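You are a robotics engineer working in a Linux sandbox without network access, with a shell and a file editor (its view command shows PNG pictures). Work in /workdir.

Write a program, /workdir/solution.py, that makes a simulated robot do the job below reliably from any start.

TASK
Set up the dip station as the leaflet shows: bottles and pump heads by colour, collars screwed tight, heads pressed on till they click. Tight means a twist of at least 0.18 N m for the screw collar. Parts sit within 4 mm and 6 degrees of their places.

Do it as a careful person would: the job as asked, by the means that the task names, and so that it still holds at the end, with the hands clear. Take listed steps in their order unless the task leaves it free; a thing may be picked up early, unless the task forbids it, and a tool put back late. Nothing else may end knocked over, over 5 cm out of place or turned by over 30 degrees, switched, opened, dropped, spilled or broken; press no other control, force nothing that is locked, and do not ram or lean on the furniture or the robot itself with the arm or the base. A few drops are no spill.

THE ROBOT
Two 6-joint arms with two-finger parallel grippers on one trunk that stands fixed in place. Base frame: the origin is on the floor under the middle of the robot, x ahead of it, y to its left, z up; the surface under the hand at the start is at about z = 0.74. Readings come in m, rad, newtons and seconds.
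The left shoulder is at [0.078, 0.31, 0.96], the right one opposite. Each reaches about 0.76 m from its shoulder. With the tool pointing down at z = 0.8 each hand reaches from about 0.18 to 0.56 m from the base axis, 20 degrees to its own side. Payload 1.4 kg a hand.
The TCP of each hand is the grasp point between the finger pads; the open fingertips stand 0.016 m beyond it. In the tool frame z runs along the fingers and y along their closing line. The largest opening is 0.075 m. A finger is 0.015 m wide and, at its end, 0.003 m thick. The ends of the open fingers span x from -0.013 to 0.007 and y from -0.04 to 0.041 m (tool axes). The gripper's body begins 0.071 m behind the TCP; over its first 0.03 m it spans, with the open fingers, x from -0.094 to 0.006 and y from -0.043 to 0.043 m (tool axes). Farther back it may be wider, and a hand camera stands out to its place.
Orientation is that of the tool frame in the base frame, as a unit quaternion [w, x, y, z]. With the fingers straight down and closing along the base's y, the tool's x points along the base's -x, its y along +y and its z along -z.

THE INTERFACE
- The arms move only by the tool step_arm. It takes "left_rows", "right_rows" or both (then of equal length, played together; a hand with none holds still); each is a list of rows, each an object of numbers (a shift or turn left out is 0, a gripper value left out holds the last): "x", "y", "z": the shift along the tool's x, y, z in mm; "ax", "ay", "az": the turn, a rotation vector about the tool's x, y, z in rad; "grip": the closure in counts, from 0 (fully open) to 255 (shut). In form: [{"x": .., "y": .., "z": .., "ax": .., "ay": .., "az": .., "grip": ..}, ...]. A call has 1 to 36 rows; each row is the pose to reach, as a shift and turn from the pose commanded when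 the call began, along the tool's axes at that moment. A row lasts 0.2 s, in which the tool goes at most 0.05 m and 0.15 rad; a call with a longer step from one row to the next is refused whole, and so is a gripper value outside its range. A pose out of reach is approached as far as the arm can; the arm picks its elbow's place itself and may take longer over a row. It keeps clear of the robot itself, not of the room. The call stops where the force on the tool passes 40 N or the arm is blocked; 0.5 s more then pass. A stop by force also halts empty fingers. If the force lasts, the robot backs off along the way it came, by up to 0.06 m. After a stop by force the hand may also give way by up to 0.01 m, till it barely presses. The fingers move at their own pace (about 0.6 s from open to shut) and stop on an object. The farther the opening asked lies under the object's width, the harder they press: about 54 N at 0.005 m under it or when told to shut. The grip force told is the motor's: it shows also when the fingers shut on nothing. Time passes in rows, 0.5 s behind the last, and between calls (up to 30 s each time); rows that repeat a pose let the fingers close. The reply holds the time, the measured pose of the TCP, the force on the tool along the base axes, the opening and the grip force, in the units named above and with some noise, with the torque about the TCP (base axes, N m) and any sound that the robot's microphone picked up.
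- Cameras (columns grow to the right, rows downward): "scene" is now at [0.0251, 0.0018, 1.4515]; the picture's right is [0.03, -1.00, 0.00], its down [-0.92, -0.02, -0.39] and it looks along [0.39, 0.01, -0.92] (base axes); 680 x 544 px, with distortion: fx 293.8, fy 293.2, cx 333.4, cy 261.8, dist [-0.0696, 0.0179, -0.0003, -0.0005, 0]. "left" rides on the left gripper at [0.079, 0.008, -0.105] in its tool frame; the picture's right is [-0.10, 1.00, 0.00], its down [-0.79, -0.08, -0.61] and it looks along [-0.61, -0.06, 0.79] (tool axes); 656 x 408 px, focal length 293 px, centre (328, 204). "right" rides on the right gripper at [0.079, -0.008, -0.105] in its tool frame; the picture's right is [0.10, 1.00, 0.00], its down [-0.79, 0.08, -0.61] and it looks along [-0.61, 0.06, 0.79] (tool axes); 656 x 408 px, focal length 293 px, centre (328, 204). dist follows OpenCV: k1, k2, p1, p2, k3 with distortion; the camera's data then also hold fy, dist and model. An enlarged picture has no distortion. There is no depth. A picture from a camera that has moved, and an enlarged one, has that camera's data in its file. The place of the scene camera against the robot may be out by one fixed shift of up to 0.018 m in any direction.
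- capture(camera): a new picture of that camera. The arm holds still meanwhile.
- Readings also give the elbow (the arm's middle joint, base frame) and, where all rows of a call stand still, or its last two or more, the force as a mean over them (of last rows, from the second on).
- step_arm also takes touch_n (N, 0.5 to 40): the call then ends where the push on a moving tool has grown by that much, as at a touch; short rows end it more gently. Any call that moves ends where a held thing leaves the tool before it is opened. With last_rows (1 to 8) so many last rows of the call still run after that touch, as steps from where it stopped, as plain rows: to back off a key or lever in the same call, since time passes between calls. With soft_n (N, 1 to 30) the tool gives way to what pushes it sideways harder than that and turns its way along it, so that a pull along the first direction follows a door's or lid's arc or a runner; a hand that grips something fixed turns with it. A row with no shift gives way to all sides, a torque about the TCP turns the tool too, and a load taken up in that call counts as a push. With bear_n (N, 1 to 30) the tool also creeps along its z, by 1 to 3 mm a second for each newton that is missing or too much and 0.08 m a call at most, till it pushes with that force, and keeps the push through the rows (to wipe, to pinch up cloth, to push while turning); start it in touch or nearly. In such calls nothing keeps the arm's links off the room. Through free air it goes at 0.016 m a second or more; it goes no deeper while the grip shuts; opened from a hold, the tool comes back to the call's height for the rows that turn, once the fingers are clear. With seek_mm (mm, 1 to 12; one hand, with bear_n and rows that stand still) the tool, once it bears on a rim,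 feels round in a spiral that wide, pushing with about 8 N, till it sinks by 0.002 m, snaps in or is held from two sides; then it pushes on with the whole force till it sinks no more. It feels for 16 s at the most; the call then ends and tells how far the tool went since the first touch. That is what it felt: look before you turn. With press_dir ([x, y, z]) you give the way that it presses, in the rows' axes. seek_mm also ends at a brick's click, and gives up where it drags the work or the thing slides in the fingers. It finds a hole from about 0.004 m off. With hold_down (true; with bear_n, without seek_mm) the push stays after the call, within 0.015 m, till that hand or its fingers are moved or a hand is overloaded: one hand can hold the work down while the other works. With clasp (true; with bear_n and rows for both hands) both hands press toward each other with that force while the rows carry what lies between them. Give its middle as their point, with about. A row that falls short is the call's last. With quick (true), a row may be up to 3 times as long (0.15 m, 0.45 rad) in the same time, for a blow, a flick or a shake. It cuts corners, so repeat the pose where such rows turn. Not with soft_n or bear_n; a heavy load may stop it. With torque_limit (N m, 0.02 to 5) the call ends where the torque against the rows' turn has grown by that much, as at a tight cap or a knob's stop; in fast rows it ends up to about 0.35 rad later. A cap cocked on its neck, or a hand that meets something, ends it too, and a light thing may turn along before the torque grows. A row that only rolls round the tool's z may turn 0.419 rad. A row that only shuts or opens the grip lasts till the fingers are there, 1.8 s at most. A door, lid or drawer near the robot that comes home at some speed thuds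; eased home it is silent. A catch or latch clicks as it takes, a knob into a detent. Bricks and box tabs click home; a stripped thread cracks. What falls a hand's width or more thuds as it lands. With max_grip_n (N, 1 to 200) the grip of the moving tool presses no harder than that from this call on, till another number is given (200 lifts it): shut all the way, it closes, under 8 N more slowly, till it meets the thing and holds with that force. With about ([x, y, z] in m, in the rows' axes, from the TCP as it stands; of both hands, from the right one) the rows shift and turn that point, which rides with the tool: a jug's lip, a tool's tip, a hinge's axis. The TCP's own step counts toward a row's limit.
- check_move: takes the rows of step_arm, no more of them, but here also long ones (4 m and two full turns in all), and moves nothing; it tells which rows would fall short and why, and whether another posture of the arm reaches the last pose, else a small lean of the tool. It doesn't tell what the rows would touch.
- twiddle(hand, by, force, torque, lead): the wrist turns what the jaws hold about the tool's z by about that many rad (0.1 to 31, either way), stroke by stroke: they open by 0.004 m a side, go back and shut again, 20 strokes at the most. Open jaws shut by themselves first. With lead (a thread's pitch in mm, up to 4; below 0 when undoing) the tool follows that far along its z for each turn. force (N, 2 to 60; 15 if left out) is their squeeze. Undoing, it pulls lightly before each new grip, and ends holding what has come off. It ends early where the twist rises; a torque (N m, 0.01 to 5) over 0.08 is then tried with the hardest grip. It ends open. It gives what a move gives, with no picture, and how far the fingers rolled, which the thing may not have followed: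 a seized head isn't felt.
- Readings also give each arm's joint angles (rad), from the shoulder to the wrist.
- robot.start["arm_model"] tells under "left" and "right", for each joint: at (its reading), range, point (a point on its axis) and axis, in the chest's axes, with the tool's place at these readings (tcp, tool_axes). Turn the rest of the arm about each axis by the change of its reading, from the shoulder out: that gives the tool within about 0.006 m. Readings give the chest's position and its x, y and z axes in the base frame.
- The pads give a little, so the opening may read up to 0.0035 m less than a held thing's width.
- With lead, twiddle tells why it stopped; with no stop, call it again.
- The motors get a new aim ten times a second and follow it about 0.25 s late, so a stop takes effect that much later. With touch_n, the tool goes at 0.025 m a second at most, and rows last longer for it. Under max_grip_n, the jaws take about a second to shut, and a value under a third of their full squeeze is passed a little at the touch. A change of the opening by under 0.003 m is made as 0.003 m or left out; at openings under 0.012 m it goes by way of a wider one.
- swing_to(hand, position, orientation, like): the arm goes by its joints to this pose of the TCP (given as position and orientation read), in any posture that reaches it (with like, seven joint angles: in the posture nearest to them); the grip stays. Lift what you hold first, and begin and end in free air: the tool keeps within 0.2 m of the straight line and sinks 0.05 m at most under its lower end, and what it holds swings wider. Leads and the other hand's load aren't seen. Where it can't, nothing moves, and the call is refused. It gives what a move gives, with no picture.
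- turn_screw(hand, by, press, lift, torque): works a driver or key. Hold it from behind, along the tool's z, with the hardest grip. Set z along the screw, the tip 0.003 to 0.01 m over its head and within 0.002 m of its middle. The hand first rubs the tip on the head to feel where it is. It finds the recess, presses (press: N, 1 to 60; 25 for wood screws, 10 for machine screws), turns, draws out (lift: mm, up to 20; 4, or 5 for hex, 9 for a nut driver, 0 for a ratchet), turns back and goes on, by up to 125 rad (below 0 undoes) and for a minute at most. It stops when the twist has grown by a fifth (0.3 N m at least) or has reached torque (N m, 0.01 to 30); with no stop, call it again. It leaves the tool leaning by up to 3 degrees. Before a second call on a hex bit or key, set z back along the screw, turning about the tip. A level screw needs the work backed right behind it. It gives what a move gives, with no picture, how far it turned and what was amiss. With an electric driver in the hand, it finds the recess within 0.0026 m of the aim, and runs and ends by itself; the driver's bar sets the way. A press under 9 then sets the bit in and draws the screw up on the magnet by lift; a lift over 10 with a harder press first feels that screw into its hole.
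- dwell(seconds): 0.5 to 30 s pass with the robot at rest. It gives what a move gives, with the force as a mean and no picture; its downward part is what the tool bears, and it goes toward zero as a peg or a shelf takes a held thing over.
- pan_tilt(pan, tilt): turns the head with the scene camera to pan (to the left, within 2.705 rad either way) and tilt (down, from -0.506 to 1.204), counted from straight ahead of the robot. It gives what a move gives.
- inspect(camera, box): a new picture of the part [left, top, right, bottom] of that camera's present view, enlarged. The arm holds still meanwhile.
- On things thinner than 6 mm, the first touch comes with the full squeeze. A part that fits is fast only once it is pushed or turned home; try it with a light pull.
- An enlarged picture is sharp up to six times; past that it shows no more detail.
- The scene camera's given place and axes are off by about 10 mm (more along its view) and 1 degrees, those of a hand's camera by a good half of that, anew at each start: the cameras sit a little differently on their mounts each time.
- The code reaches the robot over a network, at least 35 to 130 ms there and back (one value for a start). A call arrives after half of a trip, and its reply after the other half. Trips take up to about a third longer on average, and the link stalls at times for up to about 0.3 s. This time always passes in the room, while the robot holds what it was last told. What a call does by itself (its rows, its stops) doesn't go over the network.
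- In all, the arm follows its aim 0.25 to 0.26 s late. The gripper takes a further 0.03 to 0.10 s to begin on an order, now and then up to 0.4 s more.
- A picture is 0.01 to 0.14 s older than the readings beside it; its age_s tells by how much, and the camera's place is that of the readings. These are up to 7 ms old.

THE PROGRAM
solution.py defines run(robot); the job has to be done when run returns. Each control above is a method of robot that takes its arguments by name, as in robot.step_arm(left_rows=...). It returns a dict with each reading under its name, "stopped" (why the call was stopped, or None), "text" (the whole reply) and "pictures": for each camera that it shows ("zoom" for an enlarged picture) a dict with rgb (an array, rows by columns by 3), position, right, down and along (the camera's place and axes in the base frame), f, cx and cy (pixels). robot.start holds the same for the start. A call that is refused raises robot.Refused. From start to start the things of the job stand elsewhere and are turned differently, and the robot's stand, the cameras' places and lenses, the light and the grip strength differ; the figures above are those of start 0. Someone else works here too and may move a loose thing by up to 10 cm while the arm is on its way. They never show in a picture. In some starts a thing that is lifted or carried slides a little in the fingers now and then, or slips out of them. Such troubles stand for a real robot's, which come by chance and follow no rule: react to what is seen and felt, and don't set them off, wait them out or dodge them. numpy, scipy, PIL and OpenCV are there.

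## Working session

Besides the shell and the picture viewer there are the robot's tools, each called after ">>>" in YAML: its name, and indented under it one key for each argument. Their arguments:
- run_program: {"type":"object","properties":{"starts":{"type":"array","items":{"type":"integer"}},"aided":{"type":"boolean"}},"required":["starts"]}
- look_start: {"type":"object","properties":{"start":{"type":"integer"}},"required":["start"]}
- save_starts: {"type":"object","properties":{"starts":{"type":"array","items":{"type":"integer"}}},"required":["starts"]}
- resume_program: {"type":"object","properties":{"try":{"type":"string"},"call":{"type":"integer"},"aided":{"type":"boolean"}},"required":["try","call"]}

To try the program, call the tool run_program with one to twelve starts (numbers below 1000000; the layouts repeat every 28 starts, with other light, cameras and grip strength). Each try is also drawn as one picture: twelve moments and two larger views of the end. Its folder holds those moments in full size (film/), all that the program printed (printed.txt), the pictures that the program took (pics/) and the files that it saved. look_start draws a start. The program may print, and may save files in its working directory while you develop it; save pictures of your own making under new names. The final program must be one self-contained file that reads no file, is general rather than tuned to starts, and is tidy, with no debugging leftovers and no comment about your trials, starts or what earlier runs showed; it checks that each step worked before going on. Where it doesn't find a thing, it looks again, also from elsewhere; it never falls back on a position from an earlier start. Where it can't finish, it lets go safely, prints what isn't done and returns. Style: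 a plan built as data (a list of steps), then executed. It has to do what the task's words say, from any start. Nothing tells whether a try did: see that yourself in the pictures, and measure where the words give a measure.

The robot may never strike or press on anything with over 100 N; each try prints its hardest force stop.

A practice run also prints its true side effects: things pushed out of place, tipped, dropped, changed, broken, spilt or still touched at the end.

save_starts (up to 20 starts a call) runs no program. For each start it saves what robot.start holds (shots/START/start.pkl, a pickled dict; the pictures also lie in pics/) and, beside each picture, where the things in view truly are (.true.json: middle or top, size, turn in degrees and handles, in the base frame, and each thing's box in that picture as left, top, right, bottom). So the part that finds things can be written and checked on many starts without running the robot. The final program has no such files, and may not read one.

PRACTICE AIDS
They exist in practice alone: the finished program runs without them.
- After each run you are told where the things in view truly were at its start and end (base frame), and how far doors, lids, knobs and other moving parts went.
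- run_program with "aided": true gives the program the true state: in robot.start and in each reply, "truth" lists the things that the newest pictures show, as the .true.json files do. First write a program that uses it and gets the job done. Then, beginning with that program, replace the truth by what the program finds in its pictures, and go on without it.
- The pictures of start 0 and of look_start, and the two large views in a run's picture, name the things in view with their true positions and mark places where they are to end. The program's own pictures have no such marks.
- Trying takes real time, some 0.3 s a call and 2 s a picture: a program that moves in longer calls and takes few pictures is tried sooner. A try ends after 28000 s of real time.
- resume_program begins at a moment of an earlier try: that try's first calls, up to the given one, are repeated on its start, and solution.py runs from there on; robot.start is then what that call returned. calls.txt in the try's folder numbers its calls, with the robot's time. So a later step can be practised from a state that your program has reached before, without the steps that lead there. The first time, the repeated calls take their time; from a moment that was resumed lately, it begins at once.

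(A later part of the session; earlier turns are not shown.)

```bash
cd /workdir && cat src/g_plan*
```

```text
# ---------------------------------------------------------------- planning

LEANS = np.arange(-170, 181, 10) * DEG
BACK_OFF = 45 * MM
BODY = np.array([(x, y, z, 17) for x in (-8, -36, -66, -80) for y in (-28, 0, 28) for z in (-75, -95)] +
                [(-44, 0, -118, 42), (-44, 0, -150, 42), (20, 0, -118, 18), (45, 0, -120, 15), (68, 0, -120, 15)]) * MM
FINGER_SKIN = skin(finger_solids(1, True)[:2], 5 * MM)
PAD_SKIN = np.array([(x * MM, side, z * MM) for side in (-1, 1) for z in range(15, -50, -4)
                     for x in np.linspace(6, -7 + 0.8 * (z - 15), 4 + (15 - z) // 8)])

# Tool places for the left hand, mirrored for the right one: x, y, z over the table, heading and lean in degrees.
PARK = (0.46, 0.37, 0.27, -55, 45)
VIEWS = ((0.30, 0.14, 0.29, -12, 20), (0.42, 0.20, 0.25, -35, 38), (0.33, 0.33, 0.28, 8, 18), (0.34, 0.25, 0.24, -45, 0))
MORE_VIEWS = ((0.28, 0.22, 0.22, 0, -5), (0.42, 0.40, 0.25, -35, 10), (0.42, 0.10, 0.24, 30, 25), (0.36, 0.06, 0.25, -10, 10),
              (0.30, 0.42, 0.24, 10, 0), (0.48, 0.30, 0.27, 0, 35))

Place = namedtuple('Place', 'pose lift')
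Grasp = namedtuple('Grasp', 'hand pose width')


def view_pose(hand, view):
    x, y, z, heading, lean = view
    return pose((x, y * hand.sign, TABLE + z), tool_axes(heading * hand.sign * DEG, lean * DEG))


def watch_pose(hand, point):
    """The parking pose, with the fingers raised so far that a point shows below their tips."""
    sight = point - view_pose(hand, PARK)[:3, 3]
    return view_pose(hand, (*PARK[:4], min(np.arctan2(norm(sight[:2]) + 0.13, -sight[2]) / DEG - 19, 62)))


def swung(p, centre, angle, rise=0.):
    """A pose turned about the upright through a centre."""
    return upright(centre + UP * rise, angle) @ pose(-centre) @ p


def grasp_of(kind, heading, lean):
    """The tool's pose in the axes of the thing that it holds."""
    pinch = turn(UP * heading) @ [-kind.short, 0, kind.height if abs(lean) < 105 * DEG else kind.low]
    return pose(pinch, tool_axes(heading, lean)) @ pose(-kind.point)


def finger_points(opening):
    return np.vstack([(FINGER_SKIN + [0, opening / 2, 0]) * [1, side, 1] for side in (1, -1)])


def carried_by(poses, points):
    return points @ poses[:, :3, :3].transpose(0, 2, 1) + poses[:, None, :3, 3]


def least_gaps(frames, poses, points, cap=0.06):
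    """For each pose, how near the points that it carries come to the frames."""
    return gaps(frames, carried_by(poses, points).reshape(-1, 3), cap).reshape(len(poses), -1).min(1)


def backed_off(poses, distance=BACK_OFF):
    return poses @ pose(-UP * distance)


def raised(poses, height):
    return pose(UP * height) @ poses


class Planner:
    """Chooses grasps and ways that are in reach and clear of what is known."""

    def __init__(self, scene):
        self.scene, self.failed = scene, []
        x, y, z = scene.hands[0].linkage.base / MM
        self.trunk = Frame('trunk', [box((-200, x + 90), (-y - 130, y + 130), (0, z - 55), 'any'),
                                     box((-100, 40), (-50, 50), (0, 1600), 'any')])

    def balls(self, hand, poses, angles):
        """Centres and radii of balls that cover the gripper's body, its camera and the forearm."""
        joints = hand.linkage.reach(angles + hand.calibration[:6])[1] + hand.calibration[10:13]
        gripper = np.vstack([BODY, np.r_[apply(hand.camera.local, -UP * 9 * MM), 17 * MM]])
        forearm = [joints[:, 1] + share * (joints[:, 2] - joints[:, 1]) for share in (.5, .75, 1)] + [joints[:, 3]]
        centres = np.concatenate([carried_by(poses, gripper[:, :3]), np.stack(forearm, 1)], 1)
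        return centres, np.r_[gripper[:, 3], [42 * MM] * 4]

    def clearance(self, hand, poses, opening, thing=None, carried=False, parked=False):
        """For each pose the room to the joints' limits, and the gaps at the fingers and at all else that moves."""
        scene, angles = self.scene, hand.postures(poses)
        room, fingers, body = hand.linkage.room(angles), np.zeros(len(poses)), np.zeros(len(poses))
        reached = room > 0
        if not reached.any():
            return room, fingers, body
        poses, obstacles = poses[reached], [scene.table, self.trunk] + scene.known(thing, hand.held)
        points = np.vstack([finger_points(opening)] + ([apply(thing.local, thing.skin)] if carried else []))
        fingers[reached] = least_gaps(obstacles, poses, points)
        centres, radii = self.balls(hand, poses, angles[reached])
        gap = gaps(obstacles, centres.reshape(-1, 3)).reshape(len(poses), -1) - radii
        other = next(h for h in scene.hands if h is not hand)
        other_pose = view_pose(other, PARK) if parked else other.pose
        other_centres, other_radii = self.balls(other, other_pose[None], other.postures([other_pose]))
        apart = norm(centres[:, :, None] - other_centres) - radii[:, None] - other_radii
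        body[reached] = np.minimum(gap.min(1), apart.min((1, 2)) - 15 * MM)
        return room, fingers, body

    def roomy(self, tool):
        """Whether the fingers can open fully in this pose."""
        return gaps([self.scene.table] + self.scene.known(), apply(tool, finger_points(FULL_OPENING))).min() > 5 * MM

    def fitting(self, thing, grasps, width):
        """How well the gripper keeps clear of a thing's other parts in each grasp, from 0 to 1."""
        model = [Frame('', thing.solids)]
        pads = least_gaps(model, grasps, PAD_SKIN * [1, width / 2 + 6 * MM, 1], 0.01)
        body = gaps(model, carried_by(grasps, BODY[:, :3]).reshape(-1, 3)).reshape(len(grasps), -1) - BODY[:, 3]
        return np.clip(np.minimum(pads / (2.6 * MM), body.min(1) / (4 * MM)), 0, 1)

    def ease(self, hand, thing, place, grasps, width, ease, slant=0.3, play=14):
        """How easy each of these grasps is for the thing at a place, at most as given; 0 where it can't be had.
        The open fingers come or go with this play, in mm."""
        poses = place.pose @ grasps
        ease = ease * (np.abs(poses[:, 2, 1]) < slant) * (poses[:, 2, 2] < -0.1)
        for stage, extra in ((poses, min(play, 10)), (raised(poses, place.lift), 0), (backed_off(poses), play),
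                             (backed_off(poses, 20 * MM), play)):
            live = ease > 0
            if live.any():
                room, fingers, body = self.clearance(hand, stage[live], width + extra * MM, thing, parked=True)
                ease[live] = np.min([ease[live], (room - 0.04) / 0.3, (body - 2 * MM) / (12 * MM), fingers / (1.2 * MM)], 0)
        for failed in self.failed:
            ease[(norm(poses[:, :3, 3] - failed[:3, 3]) < 15 * MM) & (np.sum(poses[:, :3, :3] * failed[:3, :3], (1, 2)) > 2.85)] *= 0.3
        angles = hand.postures(poses)
        return np.maximum(ease, 0) * (1 - 0.15 * np.abs(angles[:, 4]) - 0.05 * np.abs(angles[:, 5]) - 0.05 * np.abs(angles[:, 3] - 0.5))

    def hop(self, thing, goal, relays):
        """The first grasp and place on the easiest way to a goal, by way of relay places where one grasp won't do,
        and whether that place is the goal. None if there is no way."""
        kind, hands = thing.kind, self.scene.hands
        grasps = np.array([grasp_of(kind, heading * DEG, lean) for lean in LEANS for heading in kind.headings])
        places, eases = [], []
        free = self.fitting(thing, grasps, kind.width) * np.repeat(np.abs(LEANS) < kind.lean + DEG, len(kind.headings))
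        for more in ([Place(thing.world, self.way_out(thing)), goal], *relays):
            places += more
            for place in more:
                forward = ((place.pose @ grasps)[:, 2, 0] < 0.1) | (tilt_of(place.pose) > 30 * DEG)
                eases.append([self.ease(hand, thing, place, grasps, kind.width, free * forward, play=8 if place is goal else 14)
                              for hand in hands])
            table = np.array(eases).reshape(len(places), len(hands), len(LEANS), 360 // kind.period, -1)
            best = table.max(3).reshape(len(places), -1)
            cost = 1 + 0.6 / np.maximum([np.minimum(row, best).max(1) for row in best], 1e-9)
            to_goal = np.where(np.arange(len(places)) == 1, 0, np.inf)
            for _ in range(3):
                to_goal = np.minimum(to_goal, (cost + to_goal).min(1))
            first = 1 + np.argmin((cost[0] + to_goal)[1:])
            total = cost[0, first] + to_goal[first]
            if total < (3.4 if len(places) == 2 else 6.5) or not best[0].any():
                break
        if total > 1e3:
            return None
        side, lean, heading = np.unravel_index(np.minimum(best[0], best[first]).argmax(), table[0, :, :, 0].shape)
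        here, there = (kind.headings[table[k, side, lean, :, heading].argmax() * table.shape[4] + heading] for k in (0, first))
        place = Place(places[first].pose @ upright((0, 0, 0), (there - here) * DEG), places[first].lift)
        return Grasp(hands[side], grasp_of(kind, here * DEG, LEANS[lean]), kind.width), place, first == 1

    def rescue(self, thing, tilt, least):
        """Of the grasps that take a thing from where it lies with at least this ease, one in which it can be put down
        nearest to a tilt; or None."""
        place, leans = Place(thing.world, self.way_out(thing)), np.array([tool_axes(0, lean * DEG)[2] for lean in range(-34, 49, 2)])
        choices = [(-np.inf, None)]
        for middle, width, headings, reaches, worth in thing.pinches:
            ways = [tool_axes(heading * DEG, lean) for heading in ((0, 180) if headings is None else headings) for lean in LEANS]
            ways = [pose(np.array(middle) * MM, turn([(headings is None) * np.pi / 2, 0, 0]) @ axes) for axes in ways]
            for reach in reaches:
                grasps = np.array(ways) @ pose(np.array([3, 0, reach - 16]) * MM)
                miss = np.abs(np.arccos(np.clip(grasps[:, 2, :3] @ leans.T, -1, 1)) - tilt).min(1) / DEG
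                slant = np.abs((thing.world @ grasps)[:, 2, 1])
                spare = least_gaps(self.scene.known(thing), thing.world @ grasps, finger_points((width + 14) * MM), 4 * MM) / (4 * MM)
                free = self.fitting(thing, grasps, width * MM) * (1 - slant / 2) * spare * (0.6 if reach == reaches[0] else 0.45)
                for hand in self.scene.hands:
                    ease = self.ease(hand, thing, place, grasps, width * MM, free, 0.6) * worth
                    merit = np.where(ease > least, ease - miss / 200 - np.digitize(miss, (22, 120)), -np.inf)
                    choices.append((merit.max(), Grasp(hand, grasps[merit.argmax()], width * MM)))
        return max(choices, key=lambda choice: choice[0])[1]

    def release(self, hand, tilt):
        """The handiest free place on the table for what a hand holds, as near to this tilt as the gripper's room allows."""
        thing = hand.held
        points = np.vstack([apply(thing.local, thing.skin), finger_points(hand.opening + 14 * MM) + UP * 2 * MM])
        spots = [(x, y, TABLE) for x in (0.34, 0.42, 0.5) for y in np.arange(-0.42, 0.43, 0.06)] + [(*hand.pose[:2, 3], TABLE)]
        leans = [pose(axes=tool_axes(0, lean * DEG)) for lean in range(-40, 71, 2)]
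        for leaning in sorted(leans, key=lambda leaning: abs(tilt_of(leaning @ thing.local) - tilt)):
            leaning = raised(leaning, -apply(leaning, points)[:, 2].min())
            if (apply(leaning, np.r_[BODY[:, :3], [hand.camera.local[:3, 3]]])[:, 2] - np.r_[BODY[:, 3], 20 * MM]).min() < 6 * MM:
                continue
            poses = np.array([upright(spot, heading * DEG) @ leaning for spot in spots for heading in range(-90, 91, 30)])
            free = least_gaps(self.scene.known(thing), poses, points[::3])
            ease = self.ease(hand, thing, Place(np.eye(4), 20 * MM), poses, hand.opening, np.clip(free / 0.04 - 0.3, 0, 1))
            if ease.max() > 0.15:
                best = np.argmax((ease > 0) * (2 + ease - 2 * norm(poses[:, :3, 3] - hand.pose[:3, 3])))
                return Place(poses[best] @ thing.local, 20 * MM)
        raise Trouble(f'there is no place to put the {thing.name} down')

    def drag(self, thing):
        """The hand and the way along which shut fingertips draw a thing out of a corner by its top; or None."""
        top, ways = np.r_[thing.points.mean(0)[:2], thing.points[:, 2].max()], []
        pulls = [turn(UP * angle * DEG) @ [-0.06, 0, 0] for angle in range(-90, 91, 30)]
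        pull = max(pulls, key=lambda pull: gaps(self.scene.known(thing), thing.points + pull / 2, 0.01).min() - pull[0] / 20)
        for hand, heading, lean in product(self.scene.hands, range(-60, 61, 10), range(0, 61, 10)):
            tool = pose(top, tool_axes(heading * DEG, lean * DEG)) @ pose(np.array([-4, 0, -15]) * MM)
            way = np.array([raised(tool, 20 * MM), tool, shifted(tool, pull / 2), shifted(tool, pull)])
            room, fingers, body = self.clearance(hand, way, 0, thing, parked=True)
            ways.append((np.min([room / 0.3, fingers / (4 * MM), body / (12 * MM)]), hand, way))
        ease, *best = max(ways, key=lambda way: way[0])
        return best if ease > 0.15 else None

    def arc(self, thing):
        """The hand, lean and two headings between which a round thing can be turned farthest where it sits."""
        headings, arcs = np.arange(-90, 91, 5) * DEG, []
        for hand in self.scene.hands:
            for lean in np.array([50, 60, 70]) * DEG:
                poses = pose(thing.position) @ np.array([grasp_of(thing.kind, heading, lean) for heading in headings])
                room, fingers, body = self.clearance(hand, poses, thing.kind.width + 10 * MM, thing, parked=True)
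                bent = hand.postures(poses)[:, 2] > 32 * DEG
                ends = np.flatnonzero(np.diff(np.r_[0, bent & (room > 0.1) & (fingers > 1.5 * MM) & (body > 12 * MM), 0]))
                arcs += [(min(b - a, 19) - 3 * lean, hand, lean, headings[b - 1], headings[a]) for a, b in ends.reshape(-1, 2)]
        if not arcs:
            raise Trouble(f'there is no room to turn the {thing.name}')
        return max(arcs, key=lambda arc: arc[0])[1:]

    def vantages(self, spot):
        """Two hands and their poses, well apart, from which a spot shows best."""
        points, rated = spot + np.array([(x, y, z) for x in (-20, 20) for y in (-20, 20) for z in (0, 15)]) * MM, []
        for hand in self.scene.hands:
            size, focal, _ = hand.lens
            for tool in [view_pose(hand, view) for view in VIEWS + MORE_VIEWS] + [watch_pose(hand, spot)]:
                camera = tool @ hand.camera.local
                local, sight = apply(inverse(camera), points), points - camera[:3, 3]
                gripper = [Frame('', finger.solids, tool @ pose([0, side * FULL_OPENING / 2, 0]))
                           for finger, side in zip(hand.fingers, (1, -1))]
                shows = np.all(np.abs(local[:, :2]) * focal < local[:, 2:] * (size / 2 - 15), 1) & \
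                    (cast(self.scene.known() + gripper, camera[:3, 3], unit(sight))[0] > norm(sight) - 5 * MM)
                rated.append((shows.mean() ** 2 * (0.5 - unit(sight[0])[2]) / (0.4 + norm(sight[0])), unit(sight[0]), hand, tool))
        first = max(rated, key=lambda view: view[0])
        second = max(rated, key=lambda view: view[0] * min(norm(view[1] - first[1]), 0.6) ** 2)
        return first[2:], second[2:]

    def way_out(self, thing):
        """How far a thing has to be lifted to be clear of what it sits in."""
        lifts = np.arange(5, 130, 5) * MM
        gap = least_gaps(self.scene.known(thing), np.array([raised(thing.world, lift) for lift in lifts]), thing.skin)
        return lifts[gap < 1.5 * MM].max(initial=15 * MM) + 15 * MM

    def length(self, stops, laden):
        """How long a way is. With a load, height counts too, and stretches over the station count more than over open table."""
        points = np.array(stops)[:, :3, 3]
        out = np.linspace(points[:-1, 0], points[1:, 0], 9) - self.scene.station.position[0]
        legs = norm(np.diff(points, axis=0))
        return legs.sum() + laden * (12 * legs @ np.clip(1.1 + out / 0.08, 0, 1).mean(0) + 6 * points[:, 2].max(initial=TABLE + 0.13))

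    def route(self, hand, goal, step):
        """The shortest clear way of a few: straight, or over what lies between."""
        start, routes = hand.pose, [[goal]]
        for rise in np.arange(0, 0.22, 0.03):
            top = max(start[2, 3], goal[2, 3]) + rise
            for inward, back in ((0, 0), (0.06, 0), (0.13, 0), (0, 0.11), (0, 0.16)):
                ends = [shifted(p, [-back, 0, top - p[2, 3]] + inward * unit((hand.linkage.base - p[:3, 3]) * [1, 1, 0]))
                        for p in (start, goal)]
                lifted, over = (raised(p, min(top - p[2, 3], 0.06)) for p in (start, goal))
                routes += [[ends[0], goal], [ends[1], goal], [*ends, goal], [lifted, *ends, over, goal]]
        routes.sort(key=lambda route: self.length([start] + route, hand.held is not None))
        best = -np.inf, None
        for route in routes:
            for long_way in (False, True):
                legs = list(zip([start] + route, route))
                path = np.concatenate([between(a, b, 12 * MM, long_way and norm(difference(a, b)[3:]) > 1) for a, b in legs])
                angles = hand.postures(path)
                if hand.linkage.room(angles)[len(path) // 8:].min() <= 0.02 or \
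                        np.abs(np.diff([hand.angles, *angles], axis=0)).max() > 0.5:
                    continue
                _, fingers, body = self.clearance(hand, path, hand.opening, hand.held, hand.held is not None)
                gap = np.minimum(fingers, body - 8 * MM)
                from_ends = [gap[k] - 4 * MM + 0.2 * norm(path[:, :3, 3] - path[k, :3, 3]) for k in (0, -1)]
                spare = np.min(gap - np.minimum(16 * MM, np.min(from_ends, 0)))
                if spare > best[0]:
                    best = spare, np.concatenate([between(a, b, step, long_way and norm(difference(a, b)[3:]) > 1)
                                                  for a, b in legs]), gap.min()
                if spare >= 0:
                    return best[1]
                break
        if best[1] is None or best[0] < -10 * MM:
            raise Trouble(f'no clear way for the {hand.side} hand')
        return best[1]
```

```bash
cd /workdir && cat src/h_job*
```

```text
# ---------------------------------------------------------------- the job

TRIES = 7

# The pan's way into its recess, from its seat: x, y (away from the hand) and z in mm, roll and pitch in degrees, and the push in N.
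TIP_IN = np.array([(3.5, 4, 17, 1.2, -6, 0, 0, 0), (3.5, 4, 8.3, 1.2, -6, 0, 0, -1), (3.5, 0, 8.3, 1.2, -6, 0, -3, -1),
                   (3.5, 0, 5.4, 0, -6, 0, -2, -1.5), (0, 0, 5.4, 0, -6, -3, -1.5, -1), (0, 0, 2, 0, 0, -1.5, -.5, -3),
                   (0, 0, 0, 0, 0, 0, 0, -5), (0, 0, 0, 0, 0, 0, 0, -.5)])

Step = namedtuple('Step', 'text action arguments')


class Job:
    def __init__(self, robot):
        self.scene = Scene(robot)
        self.planner = Planner(self.scene)
        self.hands, self.order = self.scene.hands, None

    # ------------------------------------------------------------ moving and looking

    def other(self, hand):
        return self.hands[hand is self.hands[0]]

    def travel(self, hand, goal, opening=None):
        """Takes a hand to a goal and to an opening; in a tight place, its fingers don't open till they are out of it."""
        if opening and (opening < hand.opening or self.planner.roomy(hand.pose)):
            hand.open_to(opening)
        reply = hand.follow(self.planner.route(hand, goal, 0.018 if hand.held else 0.03))
        if reply['stopped']:
            raise Trouble(f"the {hand.side} hand was stopped on its way: {reply['stopped']}")
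        if opening:
            hand.open_to(opening)

    def back_off(self, hand, distance=BACK_OFF):
        hand.move(backed_off(hand.pose, distance), 0.01)
        if self.planner.roomy(hand.pose):
            hand.open_to(FULL_OPENING)

    def park(self, hand, point=None):
        """Takes a hand aside, from where it looks at a point if one is given."""
        goal = view_pose(hand, PARK) if point is None else watch_pose(hand, point)
        if norm(difference(hand.pose, goal) * [1, 1, 1, *[0 if point is None else .3] * 3]) > 0.03:
            self.travel(hand, goal, FULL_OPENING)
            self.scene.look(hand)

    def go_to_look(self, hand, goal):
        try:
            self.park(self.other(hand))
            self.travel(hand, goal, FULL_OPENING)
        except Trouble as trouble:
            print(trouble)
            say('TROUBLE on the way to look', trouble)

    def survey(self):
        """Looks over the table till every part has shown in two pictures and the pockets' labels are clear."""
        scene = self.scene
        clear = lambda: scene.labels() and all(thing.trust == SURE for thing in scene.things)
        for views in (VIEWS, MORE_VIEWS):
            for hand in self.hands:
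                for view in views:
                    if views is VIEWS or not clear():
                        self.go_to_look(hand, view_pose(hand, view))
                        scene.take_stock(hand)
        if not scene.labels() or not scene.rack.trust:
            raise Trouble("the pockets' labels or the rack don't show")
        self.order, scene.surveyed = scene.labels(), True
        scene.station.solids = station_solids(self.order)

    def track_down(self, thing):
        """Finds a thing however it lies, by close looks from two sides: where it was, where its paint shows, and all over."""
        scene, traces, tried, thing.trust = self.scene, [], [], LOST
        spot = np.r_[np.clip(thing.points.mean(0)[:2], (0.3, -0.45), (FAR, 0.45)), TABLE + 0.025]
        everywhere = sorted((np.array([x, y, spot[2]]) for x in (0.3, 0.5, 0.66) for y in (-0.4, -0.14, 0.14, 0.4)),
                            key=lambda place: norm(place - spot))
        while spot is not None and len(tried) < 24:
            say('TRACK', thing.name, spot / MM)
            close, tried = [], tried + [spot]
            for hand, goal in self.planner.vantages(spot):
                self.go_to_look(hand, goal)
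                traces.append(scene.trace(hand))
                close.append(scene.trace(hand, spot))
            spots = scene.spots(traces + close, thing)
            if scene.recognise(close, thing, spots):
                return
            spot = next((spot for spot in spots + everywhere if norm(spot - tried).min() > 0.03), None)

    def search(self, thing):
        """Makes sure of a thing's place, and looks for whatever else is lost, as it may be in the way."""
        scene = self.scene
        for other in [thing, *scene.things, thing]:
            if other.trust < (SURE if other is thing else SEEN) and other.vain_searches < (4 if other is thing else 1):
                self.track_down(other)
                other.vain_searches += not other.trust
        if not thing.trust:
            raise Trouble(f"the {thing.name} can't be found")

    def watch(self, hand, thing, *beside):
        """Looks at a thing with the hand at work and, enlarged, with the other one."""
        pictures = self.scene.look(hand, thing) + self.scene.look(self.other(hand), thing, thing.points.mean(0))
        return self.scene.confirm(pictures, thing, thing.in_grip(5, 5) if thing.parent else thing.doubt(4, 4, 3, 4), *beside)

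    # ------------------------------------------------------------ taking and putting down

    def grip(self, thing, hand, grasp, width):
        scene, before = self.scene, backed_off(thing.world @ grasp)
        self.travel(hand, before, FULL_OPENING if self.planner.roomy(before) else width + 14 * MM)
        pictures, planned = scene.look(hand, focus=thing), thing.world
        if paint_match(pictures[0], scene.known(), thing)[2] > 0.25 and not scene.confirm(pictures, thing, thing.on_table(6, 6)):
            scene.find_again(pictures[0], thing)
        if thing.trust < SURE or norm(thing.position - planned[:3, 3]) > 15 * MM:
            raise Trouble(f"the {thing.name} isn't where it was")
        hand.open_to(width + 14 * MM)
        hand.move(backed_off(thing.world @ grasp, 24 * MM), 0.01)
        hand.settle(backed_off(thing.world @ grasp, 24 * MM), 1.5 * MM, 2)
        for force in (8, 10):
            if not hand.move(thing.world @ grasp, 0.005, touch_n=force)['stopped']:
                break
        if norm(hand.pose[:3, 3] - (thing.world @ grasp)[:3, 3]) > 9 * MM:
            self.give_up_grasp(thing, grasp, 'met something at')
        scene.confirm(scene.look(hand, focus=thing), thing, thing.on_table(2, 2))
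        hand.settle(thing.world @ grasp, 1.3 * MM, 3)
        hand.still(2, 0.)
        say('  gripped', hand.opening / MM, difference(hand.pose, thing.world @ grasp) / U, hand.force)
        if abs(hand.opening - width) > 5 * MM:
            self.give_up_grasp(thing, grasp, 'missed')
        scene.pick_up(hand, thing, grasp)

    def give_up_grasp(self, thing, grasp, mishap):
        thing.trust = SEEN
        self.planner.failed.append(thing.world @ grasp)
        raise Trouble(f'the fingers {mishap} the {thing.name}')

    def take(self, thing, hand, grasp, width):
        self.grip(thing, hand, grasp, width)
        pinch, gripped = apply(grasp, thing.kind.point), thing.local
        hand.move(raised(hand.pose, self.planner.way_out(thing)), 0.008)
        self.scene.look(self.other(hand), focus=thing)
        self.scene.confirm(self.scene.look(hand, focus=thing), thing, thing.in_grip(4, 5))
        if norm(apply(thing.local, pinch) - apply(gripped, pinch)) > min(4 * MM + thing.kind.height / 4, 12 * MM):
            raise Trouble(f'the {thing.name} slid in the fingers')

    def line_up(self, hand, goal, *beside):
        """Brings the held thing to a pose, which goal() gives by what is known, till the cameras agree."""
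        thing, sightings = hand.held, 0
        for _ in range(4):
            seen = self.watch(hand, thing, *beside)
            miss, sightings = difference(thing.world, goal()), sightings + seen
            say('  line up', miss / U)
            if seen and norm(miss * [1, 1, .25, .04, .04, .06]) < 1.4 * MM:
                return
            hand.settle(goal() @ inverse(thing.local), 1.1 * MM, 5)
        if not sightings:
            raise Trouble(f"the {thing.name} doesn't show in the fingers as it was taken")

    def lower(self, hand, rest, *forces, step=0.003):
        """Moves the held thing down onto a pose till it is pushed back; if that is short of it, again with the next force."""
        for force in forces:
            hand.move(raised(rest, -3 * MM) @ inverse(hand.held.local), step, touch_n=force)
            say('  lowered', difference(hand.held.world, rest) / U, hand.force)
            if hand.held.position[2] < rest[2, 3] + 1.5 * MM:
                break

    def let_go(self, hand, rest, doubt):
        """Opens and backs off. The thing is taken to come to rest as high and as level as the given pose."""
        thing, hand.held = hand.held, None
        spin = yaw_of(thing.world[:3, :3] @ rest[:3, :3].T)
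        thing.local = pose(np.r_[thing.position[:2], rest[2, 3]], turn(UP * spin) @ rest[:3, :3])
        thing.parent, thing.trust = None, SEEN
        self.scene.place(thing, thing.local, thing.doubt(*doubt))
        hand.still(2, hand.opening + 8.5 * MM)
        self.back_off(hand)

    def put_down(self, hand, place):
        thing = hand.held
        self.watch(hand, thing)
        hand.settle(raised(place.pose, place.lift) @ inverse(thing.local), 2 * MM, 2)
        self.lower(hand, place.pose, 3, 5)
        on_table = apply(place.pose, thing.skin)[:, 2].min() < TABLE + 12 * MM
        rest = thing.toppled(place.pose) if on_table else place.pose
        self.let_go(hand, rest, (1.5, 0.2, 0.1, 1.5))
        if norm(difference(rest, place.pose)[3:]) > 12 * DEG or not self.watch(hand, thing):
            thing.trust = LOST

    def holes(self, pump):
        """The free holes in which a pump can hang."""
        scene = self.scene
        holes = [raised(bottle.world, (NECK_TOP - FLANGE) * MM) for bottle in scene.bottles.values()] + scene.slots()
        return [Place(hole, (FLANGE + 8) * MM) for hole in holes
                if all(norm(hole[:3, 3] - other.position) > 0.02 for other in scene.known(pump) if other in scene.pumps)]

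    def relays(self, thing):
        """Places where a thing may be put down to be taken anew, in groups from the handiest on."""
        scene, known = self.scene, self.scene.known(thing)
        groups = [self.holes(thing)] if thing in scene.pumps else []
        lying = [side for side in thing.kind.sides if abs(side[2]) < 1 and tilt_of(thing.world) > 30 * DEG]
        for sides, x, pitch in (([-UP], 0.44, 0.06), ([-UP], 0.36, 0.06), (lying, 0.4, 0.12)):
            spots = [upright((x, y, TABLE), yaw * DEG) @ thing.resting(side) for y in np.arange(-0.24, 0.25, pitch)
                     for side in sides for yaw in range(0, 360 if sides is lying else thing.kind.period, 45)]
            if sides is lying or thing not in scene.pumps:
                groups.append([Place(spot, 20 * MM) for spot in spots if gaps(known, apply(spot, thing.skin)).min() > 20 * MM])
        return groups

    def free(self, thing):
        """Takes a thing that lies badly, or else a loose one beside it, to an open place, turning it toward upright."""
        scene = self.scene
        apart = lambda other: gaps([other], thing.points).min()
        beside = sorted((other for other in scene.known(thing) if other.loose and apart(other) < 0.05), key=apart)
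        for least, other in product((0.15, 0.03), [thing] + beside):
            grasp = self.planner.rescue(other, self.rest_tilt(other), least)
            if grasp:
                say('RESCUE', other.name, grasp.hand.side, 'w %.0f' % (grasp.width / MM), 'tool z', np.round((other.world @ grasp.pose)[:3, 2], 2).tolist(), 'slant %.2f' % (other.world @ grasp.pose)[2, 1], apply(grasp.pose, TIP) / MM)
                self.park(self.other(grasp.hand), other.position)
                other.haunts = [other.world]
                self.take(other, *grasp)
                return self.put_away(grasp.hand)
        self.drag_out(thing)

    def drag_out(self, thing):
        """Draws a thing that no grasp takes into the open."""
        hand, way = self.planner.drag(thing) or (None, None)
        if not hand or not thing.loose:
            thing.trust = SEEN
            raise Trouble(f'no grasp takes the {thing.name}')
        say('DRAG', thing.name, hand.side, way[1][:3, 2], (way[3] - way[1])[:3, 3] / MM)
        self.park(self.other(hand), thing.position)
        self.travel(hand, backed_off(way[0]), FULL_OPENING)
        self.scene.confirm(self.scene.look(hand, thing), thing, thing.on_table(3, 3))
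        hand.still(2, 0.)
        hand.settle(way[0], 2 * MM, 3)
        thing.trust = LOST
        path = [*between(way[0], way[1], 5 * MM), *between(way[1], way[3], 5 * MM), raised(way[3], 20 * MM)]
        hand.follow(path, pushes=[-2 * UP * (place[2, 3] < way[1][2, 3] + MM) for place in path], touch_n=10)
        self.back_off(hand)

    def rest_tilt(self, thing):
        """How a thing is best put on the table: pumps can't stand."""
        return 90 * DEG * (thing in self.scene.pumps)

    def fetch(self, thing, goal):
        """Gets a thing into a hand over its goal, regrasping on the way as needed. Returns the hand and the final pose."""
        for _ in range(8):
            self.search(thing)
            ready = tilt_of(thing.world) < 10 * DEG or thing.loose and thing.kind.height > 50 * MM
            hop = ready and self.planner.hop(thing, goal, self.relays(thing))
            if not hop:
                self.free(thing)
                continue
            grasp, place, last = hop
            hand, thing.haunts = grasp.hand, [p for p in (thing.world, place.pose) if apply(p, thing.skin)[:, 2].min() > TABLE + 3 * MM]
            say('HOP', thing.name, hand.side, 'lean %.0f' % (tilt_of(grasp.pose @ np.diag([1, -1, -1, 1])) / DEG), last, place.pose[:3, 3] / MM, 'tilt %.0f>%.0f' % (tilt_of(thing.world) / DEG, tilt_of(place.pose) / DEG))
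            self.park(self.other(hand), raised(place.pose, place.lift)[:3, 3])
            self.take(thing, *grasp)
            self.travel(hand, raised(place.pose, place.lift) @ inverse(thing.local))
            self.scene.belief.loosen(thing, thing.in_grip(1, 1))
            if last:
                return hand, place.pose
            self.put_down(hand, place)
        raise Trouble(f"the {thing.name} can't be brought to its place")

    def put_away(self, hand):
        """Gets rid of what a hand holds: lets go of it where it is fast, else puts it down on the handiest free place, to be
        looked at afresh."""
        thing = hand.held
        if thing.seated:
            return self.let_go(hand, thing.world, (2, 2, 2, 3))
        self.watch(hand, thing)
        hand.move(raised(hand.pose, self.planner.way_out(thing)), 0.008)
        place = self.planner.release(hand, self.rest_tilt(thing))
        say('RELEASE', thing.name, place.pose[:3, 3] / MM, 'tilt %.0f lean %.0f' % (tilt_of(place.pose) / DEG, 180 - tilt_of(place.pose @ inverse(thing.local)) / DEG))
        self.park(self.other(hand), place.pose[:3, 3])
< truncated lines 273-301 >
..., base.world @ seat, 5, 7)
        miss = difference(hand.held.world, base.world @ seat)
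        if depth - 8 * MM < miss[2] < depth + 3 * MM and norm(miss[:2]) < 4 * MM:
            hand.still(3, bear_n=8, seek_mm=4)
            self.lower(hand, base.world @ seat, 6)

    def tip_in(self, hand, base, seat, _):
        """Dips the near corner of the pan into its recess, draws it against the two walls there, and lays it flat."""
        out, shares = np.sign(hand.pose[1, 2]), np.array([[.3], [.6], [.9], [1], [1]])
        way = np.vstack([TIP_IN[:1], *(a + shares * (b - a) for a, b in zip(TIP_IN, TIP_IN[1:]))])
        way *= MM, out * MM, MM, out * DEG, DEG, 1, out, 1
        place = lambda row: base.world @ nudged(seat, np.r_[row[:5], 0])
        self.line_up(hand, lambda: place(way[0]), base)
        hand.follow([place(row) @ inverse(hand.held.local) for row in way[1:]], pushes=way[1:, 5:])
        say('  tipped', difference(hand.held.world, base.world @ seat) / U, hand.force)

    def insert(self, thing, base, seat, depth, way_in):
        """Puts a thing into a seat of this depth, given in the axes of its base."""
        self.search(thing)
        if not thing.sits(base.world @ seat):
            hand, goal = self.fetch(thing, Place(base.world @ seat, depth + 18 * MM))
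            seat = inverse(base.world) @ goal
            for _ in range(5):
                way_in(hand, base, seat, depth)
                self.watch(hand, thing, base)
                if thing.sits(base.world @ seat):
                    break
                say('  not in', difference(thing.world, base.world @ seat) / U)
                hand.move(raised(hand.pose, (base.world @ seat)[2, 3] + depth + 8 * MM - thing.position[2]), 0.005)
            else:
                raise Trouble(f"the {thing.name} doesn't go in")
            self.let_go(hand, base.world @ seat, (1.5, 1.5, 1.5, 1.5))
            seen = self.watch(hand, thing, base)
            say('SEATED', thing.name, difference(thing.world, base.world @ seat) / U)
            if not seen or not thing.sits(base.world @ seat):
                raise Trouble(f"the {thing.name} doesn't show in its seat")
        thing.seated = True

    def put_pan(self):
        self.insert(self.scene.pan, self.scene.station, pose(np.array([RECESS_X, 0, PLATE_TOP]) * MM),
                    (RECESS_TOP - PLATE_TOP) * MM, self.tip_in)
        self.scene.pan.solids = OPEN_PAN

    def put_bottle(self, pocket):
        self.insert(self.scene.bottles[self.order[pocket]], self.scene.station,
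                    pose(np.array([0, POCKET_Y[pocket], PLATE_TOP]) * MM), (POCKET_TOP - PLATE_TOP) * MM, self.sink_in)

    def put_pump(self, pocket):
        pumps, bottle = self.scene.pumps, self.scene.bottles[self.order[pocket]]
        for k, pump in enumerate(pumps):
            if pump.trust and pump.sits(raised(bottle.world, (NECK_TOP - FLANGE) * MM)):
                pumps[k], pumps[pocket] = pumps[pocket], pump
        self.insert(pumps[pocket], bottle, pose(UP * (NECK_TOP - FLANGE) * MM), FLANGE * MM, self.sink_in)

    def parts(self, pocket):
        scene, colour = self.scene, self.order[pocket]
        return scene.bottles[colour], scene.pumps[pocket], scene.collars[pocket], scene.heads[colour]

    def hang_collar(self, pocket):
        """Threads a collar over its pump and leaves it on the bottle's neck."""
        bottle, pump, collar, _ = self.parts(pocket)
        over = lambda height, axes: pose(apply(pump.world, UP * height * MM), axes)
        hung = lambda slack: norm(collar.position - apply(bottle.world, UP * THREAD_START * MM)) < slack * MM
        self.search(collar)
        if not hung(9):
            rise = pump.position[2] - bottle.position[2] + (STEM_TOP + 14 - THREAD_START) * MM
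            hand, goal = self.fetch(collar, Place(raised(bottle.world, THREAD_START * MM), rise))
            threaded = lambda: collar.position[2] < apply(pump.world, UP * (BARREL_TOP - 5) * MM)[2]
            for attempt in range(4):
                self.line_up(hand, lambda: over(BARREL_TOP - 12 if threaded() else STEM_TOP + 4, goal[:3, :3]), pump, bottle)
                self.lower(hand, over(THREAD_START - NECK_TOP + FLANGE, goal[:3, :3]), 3, 4)
                if hung(4) or threaded() and attempt:
                    break
            else:
                raise Trouble("a collar doesn't go over its pump")
            self.let_go(hand, goal, (2, 4, 2, 0))
            if not self.watch(hand, collar, pump, bottle) or not hung(9):
                raise Trouble("a collar doesn't show on its bottle")
        collar.seated = True
        say('HUNG', difference(collar.world, bottle.world) / U)

    def twist_home(self, hand, centre):
        """Turns what is gripped in small steps till it resists well, and takes the twist off again.
        Returns how far it went before it was firm, or None if it didn't get firm."""
        start, firm = hand.pose, []
        turned = lambda: -yaw_of(hand.pose @ inverse(start))
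        for _ in range(20):
            stopped = hand.follow([swung(start, centre, -turned() - 0.04)], rest=2)['stopped']
            firm += [turned()] * bool(hand.torque[2] > FIRM_TWIST)
            if stopped or hand.torque[2] > TWIST or len(firm) > 5:
                break
        went = firm[0] if hand.torque[2] > FIRM_TWIST else None
        say('    twist', np.array(firm) / DEG, np.round(hand.torque, 2).tolist(), hand.force)
        for _ in range(5):
            hand.follow([swung(start, centre, 0.007 - turned())], rest=2)
            if hand.torque[2] < 0.1:
                break
        return went

    def put_collar(self, pocket):
        """Runs a collar down in long strokes, then tightens it from a centred grip till a new grip finds it still tight."""
        scene, (bottle, pump, collar, _) = self.scene, self.parts(pocket)
        if not collar.seated:
            self.hang_collar(pocket)
        hand, lean, first, last = self.planner.arc(collar)
        last, width = max(last, first - 100 * DEG), collar.kind.width
        say('ARC', hand.side, lean / DEG, first / DEG, last / DEG)
        self.park(self.other(hand), collar.position)
        grasp = lambda heading: pose(collar.position) @ grasp_of(collar.kind, heading, lean)
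        self.travel(hand, backed_off(grasp(first)), width + 14 * MM)
        if not (self.watch(hand, collar, pump, bottle) or self.watch(hand, bottle)):
            raise Trouble("a collar doesn't show on its bottle")
        hand.move(grasp(first), 0.006, touch_n=8)
        heading, down, twists = first, False, []
        for _ in range(26):
            hand.follow([grasp(h) for h in np.linspace(heading, first, int(abs(first - heading) / 0.12) + 2)[1:]])
            pictures = scene.look(hand, collar)
            if not (scene.confirm(pictures, collar, collar.doubt(1, 3, 1, 0), pump, bottle) or
                    scene.confirm(pictures, bottle, bottle.doubt(1, 1, 1, 1))):
                raise Trouble(f"the {bottle.name} doesn't show between the fingers")
            hand.settle(grasp(first), 1.1 * MM if down else 1.8 * MM, 4)
            hand.still(2, 0.)
            if abs(hand.opening - width) > 5 * MM:
                raise Trouble('the fingers missed a collar')
            start = hand.pose
            if down:
                twists.append(self.twist_home(hand, collar.position))
                down = twists[-1] is not None
                say('    before release', dev_collar(self, hand, collar))
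            else:
                twists = []
                down = bool(hand.follow([swung(start, collar.position, -angle, -angle * LEAD)
                                         for angle in np.arange(0.08, first - last, 0.08)], torque_limit=0.3)['stopped'])
            stroke = -yaw_of(hand.pose @ inverse(start))
            heading, height = first - stroke, max(collar.position[2] - stroke * LEAD, bottle.position[2] + THREAD_END * MM)
            say('  stroke %.0f' % (stroke / DEG), np.round(hand.torque, 2).tolist(), hand.force, difference(collar.world, bottle.world)[:3] / MM)
            scene.place(collar, pose(np.r_[apply(bottle.world, UP * THREAD_END * MM)[:2], height]), collar.doubt(.5, .7, .5, 0))
            hand.still(2, width + 10 * MM)
            if down: say('    after release', dev_collar(self, hand, collar))
            if down and len(twists) > 1 and twists[-1] < 5 * DEG:
                break
        else:
            raise Trouble("a collar doesn't get tight")
        hand.move(backed_off(hand.pose), 0.01, opening=width + 14 * MM)
        scene.belief.loosen(collar, collar.doubt(1, 2, 1, 0))
        seen = self.watch(hand, collar, pump, bottle)
        say('TIGHT', difference(collar.world, bottle.world) / U, dev_collar(self, hand, collar))
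        if seen and not collar.sits(raised(bottle.world, THREAD_END * MM)):
            raise Trouble("a collar is stiff but isn't down on its bottle")

    def snap_on(self, hand):
        """Presses the held thing down ever harder till it clicks, and eases off again. Returns whether it clicked."""
        eased, resting = hand.aim, hand.force[2]
        for _ in range(9):
            reply = hand.press(4)
            clicked = 'snap' in reply['text'] or 'click' in reply['text']
            say('  press', hand.force)
            if clicked or reply['stopped'] or max(hand.force[2] - resting, norm(hand.force) - 2) > 31:
                break
        if not reply['stopped']:
            hand.play([*np.linspace(hand.aim, eased + 0.06 * (hand.aim - eased), 5)[1:]])
        self.scene.belief.loosen(hand.frame, 3 * hand.SLACK)
        return clicked

    def put_head(self, pocket):
        """Presses a head onto its pump's stem and turns its spout over the pan. It is aimed a little short, since the soft
        wrist lets it slide outward at the touch."""
        scene, (bottle, pump, _, head) = self.scene, self.parts(pocket)
        over = lambda height: pose(apply(pump.world, UP * (STEM_TOP + height) * MM), scene.station.world[:3, :3])
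        if head.seated:
            self.search(head)
            hop = self.planner.hop(head, Place(over(-SOCKET), 0), [])
            if not hop:
                raise Trouble(f'no grasp turns the {head.name}')
            hand = hop[0].hand
            self.park(self.other(hand), head.position)
            self.grip(head, *hop[0])
            head.seated = True
        else:
            hand, _ = self.fetch(head, Place(over(-2), 17 * MM))
        short = -1.3 * MM * unit(hand.pose[:3, 2] * [1, 1, 0])
        for _ in range(8):
            if head.seated:
                break
            self.line_up(hand, lambda: shifted(over(4), short), pump, bottle)
            for force in (3, 4, 6):
                self.lower(hand, shifted(over(-SOCKET), short), force, step=0.002)
                self.watch(hand, head, pump, bottle)
                miss = difference(head.world, over(0))
                say('ON', miss / U)
                if miss[2] < -0.8 * MM or norm(miss[:2]) > 2 * MM:
                    break
            if miss[2] < -0.8 * MM and norm(miss[:2]) < 3 * MM:
                head.seated = self.snap_on(hand)
                self.watch(hand, head, pump, bottle)
                head.seated |= head.position[2] < over(1.5 - SOCKET)[2, 3]
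            if not head.seated:
                hand.move(raised(hand.pose, over(5)[2, 3] - head.position[2]), 0.003)
        if not head.seated:
            raise Trouble(f"the {head.name} doesn't click on")
        askew = difference(head.world, over(0))[5]
        if abs(askew) > 2 * DEG:
            hand.move(swung(hand.pose, head.position, -askew), 0.005)
        self.let_go(hand, over(-SOCKET), (2, 2, 1.5, 3))
        seen = self.watch(hand, head, pump, bottle)
        say('HEAD', difference(head.world, over(0)) / U)
        if not seen or not head.sits(over(-SOCKET)):
            head.seated = not seen or head.position[2] < over(3 - SOCKET)[2, 3]
            raise Trouble(f"the {head.name} doesn't show straight on its pump")

    def check_head(self, pocket):
        """Looks from both sides whether a head still points over the pan, and sets it right if not."""
        scene, (bottle, pump, _, head) = self.scene, self.parts(pocket)
        for hand in self.hands:
            self.park(hand, head.position)
        scene.belief.loosen(head, head.doubt(.5, .5, .5, 6))
        pictures = [scene.look(hand, head, head.position)[0] for hand in self.hands]
        if not scene.confirm(pictures, head, head.doubt(2, 2, 2, 15), pump, bottle):
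            head.haunts = [head.world @ upright((0, 0, 0), yaw * DEG) for yaw in range(0, 360, 15)]
            self.track_down(head)
        seat = pose(apply(pump.world, UP * (STEM_TOP - SOCKET) * MM), scene.station.world[:3, :3])
        say('CHECK', head.name, difference(head.world, seat) / U, truth_of(head))
        if not head.trust or not head.sits(seat):
            head.seated = norm(head.position - seat[:3, 3]) < 4 * MM
            self.put_head(pocket)

    def finish(self):
        for hand in self.hands:
            self.park(hand)

    def plan(self):
        """The stages in the leaflet's order. The steps of one stage may be done in any order."""
        each = lambda text, action, pockets: [Step(text.format(('left', 'middle', 'right')[k]), action, (k,)) for k in pockets]
        return [[Step(f'check the {hand.side} camera', self.scene.calibrate_camera, (hand,)) for hand in self.hands],
                [Step('find the parts', self.survey, ())],
                [Step('put the drip pan into its recess', self.put_pan, ())],
                each('put the {} bottle into its pocket', self.put_bottle, (1, 0, 2)),
                each('put a pump into the {} bottle', self.put_pump, (0, 1, 2)),
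                each('screw a collar onto the {} bottle', self.put_collar, (0, 1, 2)),
                each('press the head onto the {} pump', self.put_head, (1, 0, 2)),
                each('check the head on the {} pump', self.check_head, (1, 0, 2)),
                [Step('take the hands clear', self.finish, ())]]

    def attempt(self, step):
        try:
            step.action(*step.arguments)
            return True
        except (Trouble, ValueError) as trouble:
            print(f'{step.text}: {trouble}')
            self.recover()
            return False

    def execute(self, plan):
        """Works through the stages; a step that fails comes up again after the others of its stage. Returns those not done."""
        left = [step for stage in plan for step in stage]
        for stage in plan:
            for step in stage * TRIES:
                if step in left and self.attempt(step):
                    left.remove(step)
            if any(step in left for step in stage):
                self.attempt(plan[-1][-1])
                break
        return left


def run(robot):
    job = Job(robot)
    for step in job.execute(job.plan()):
        print('not done:', step.text)
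```

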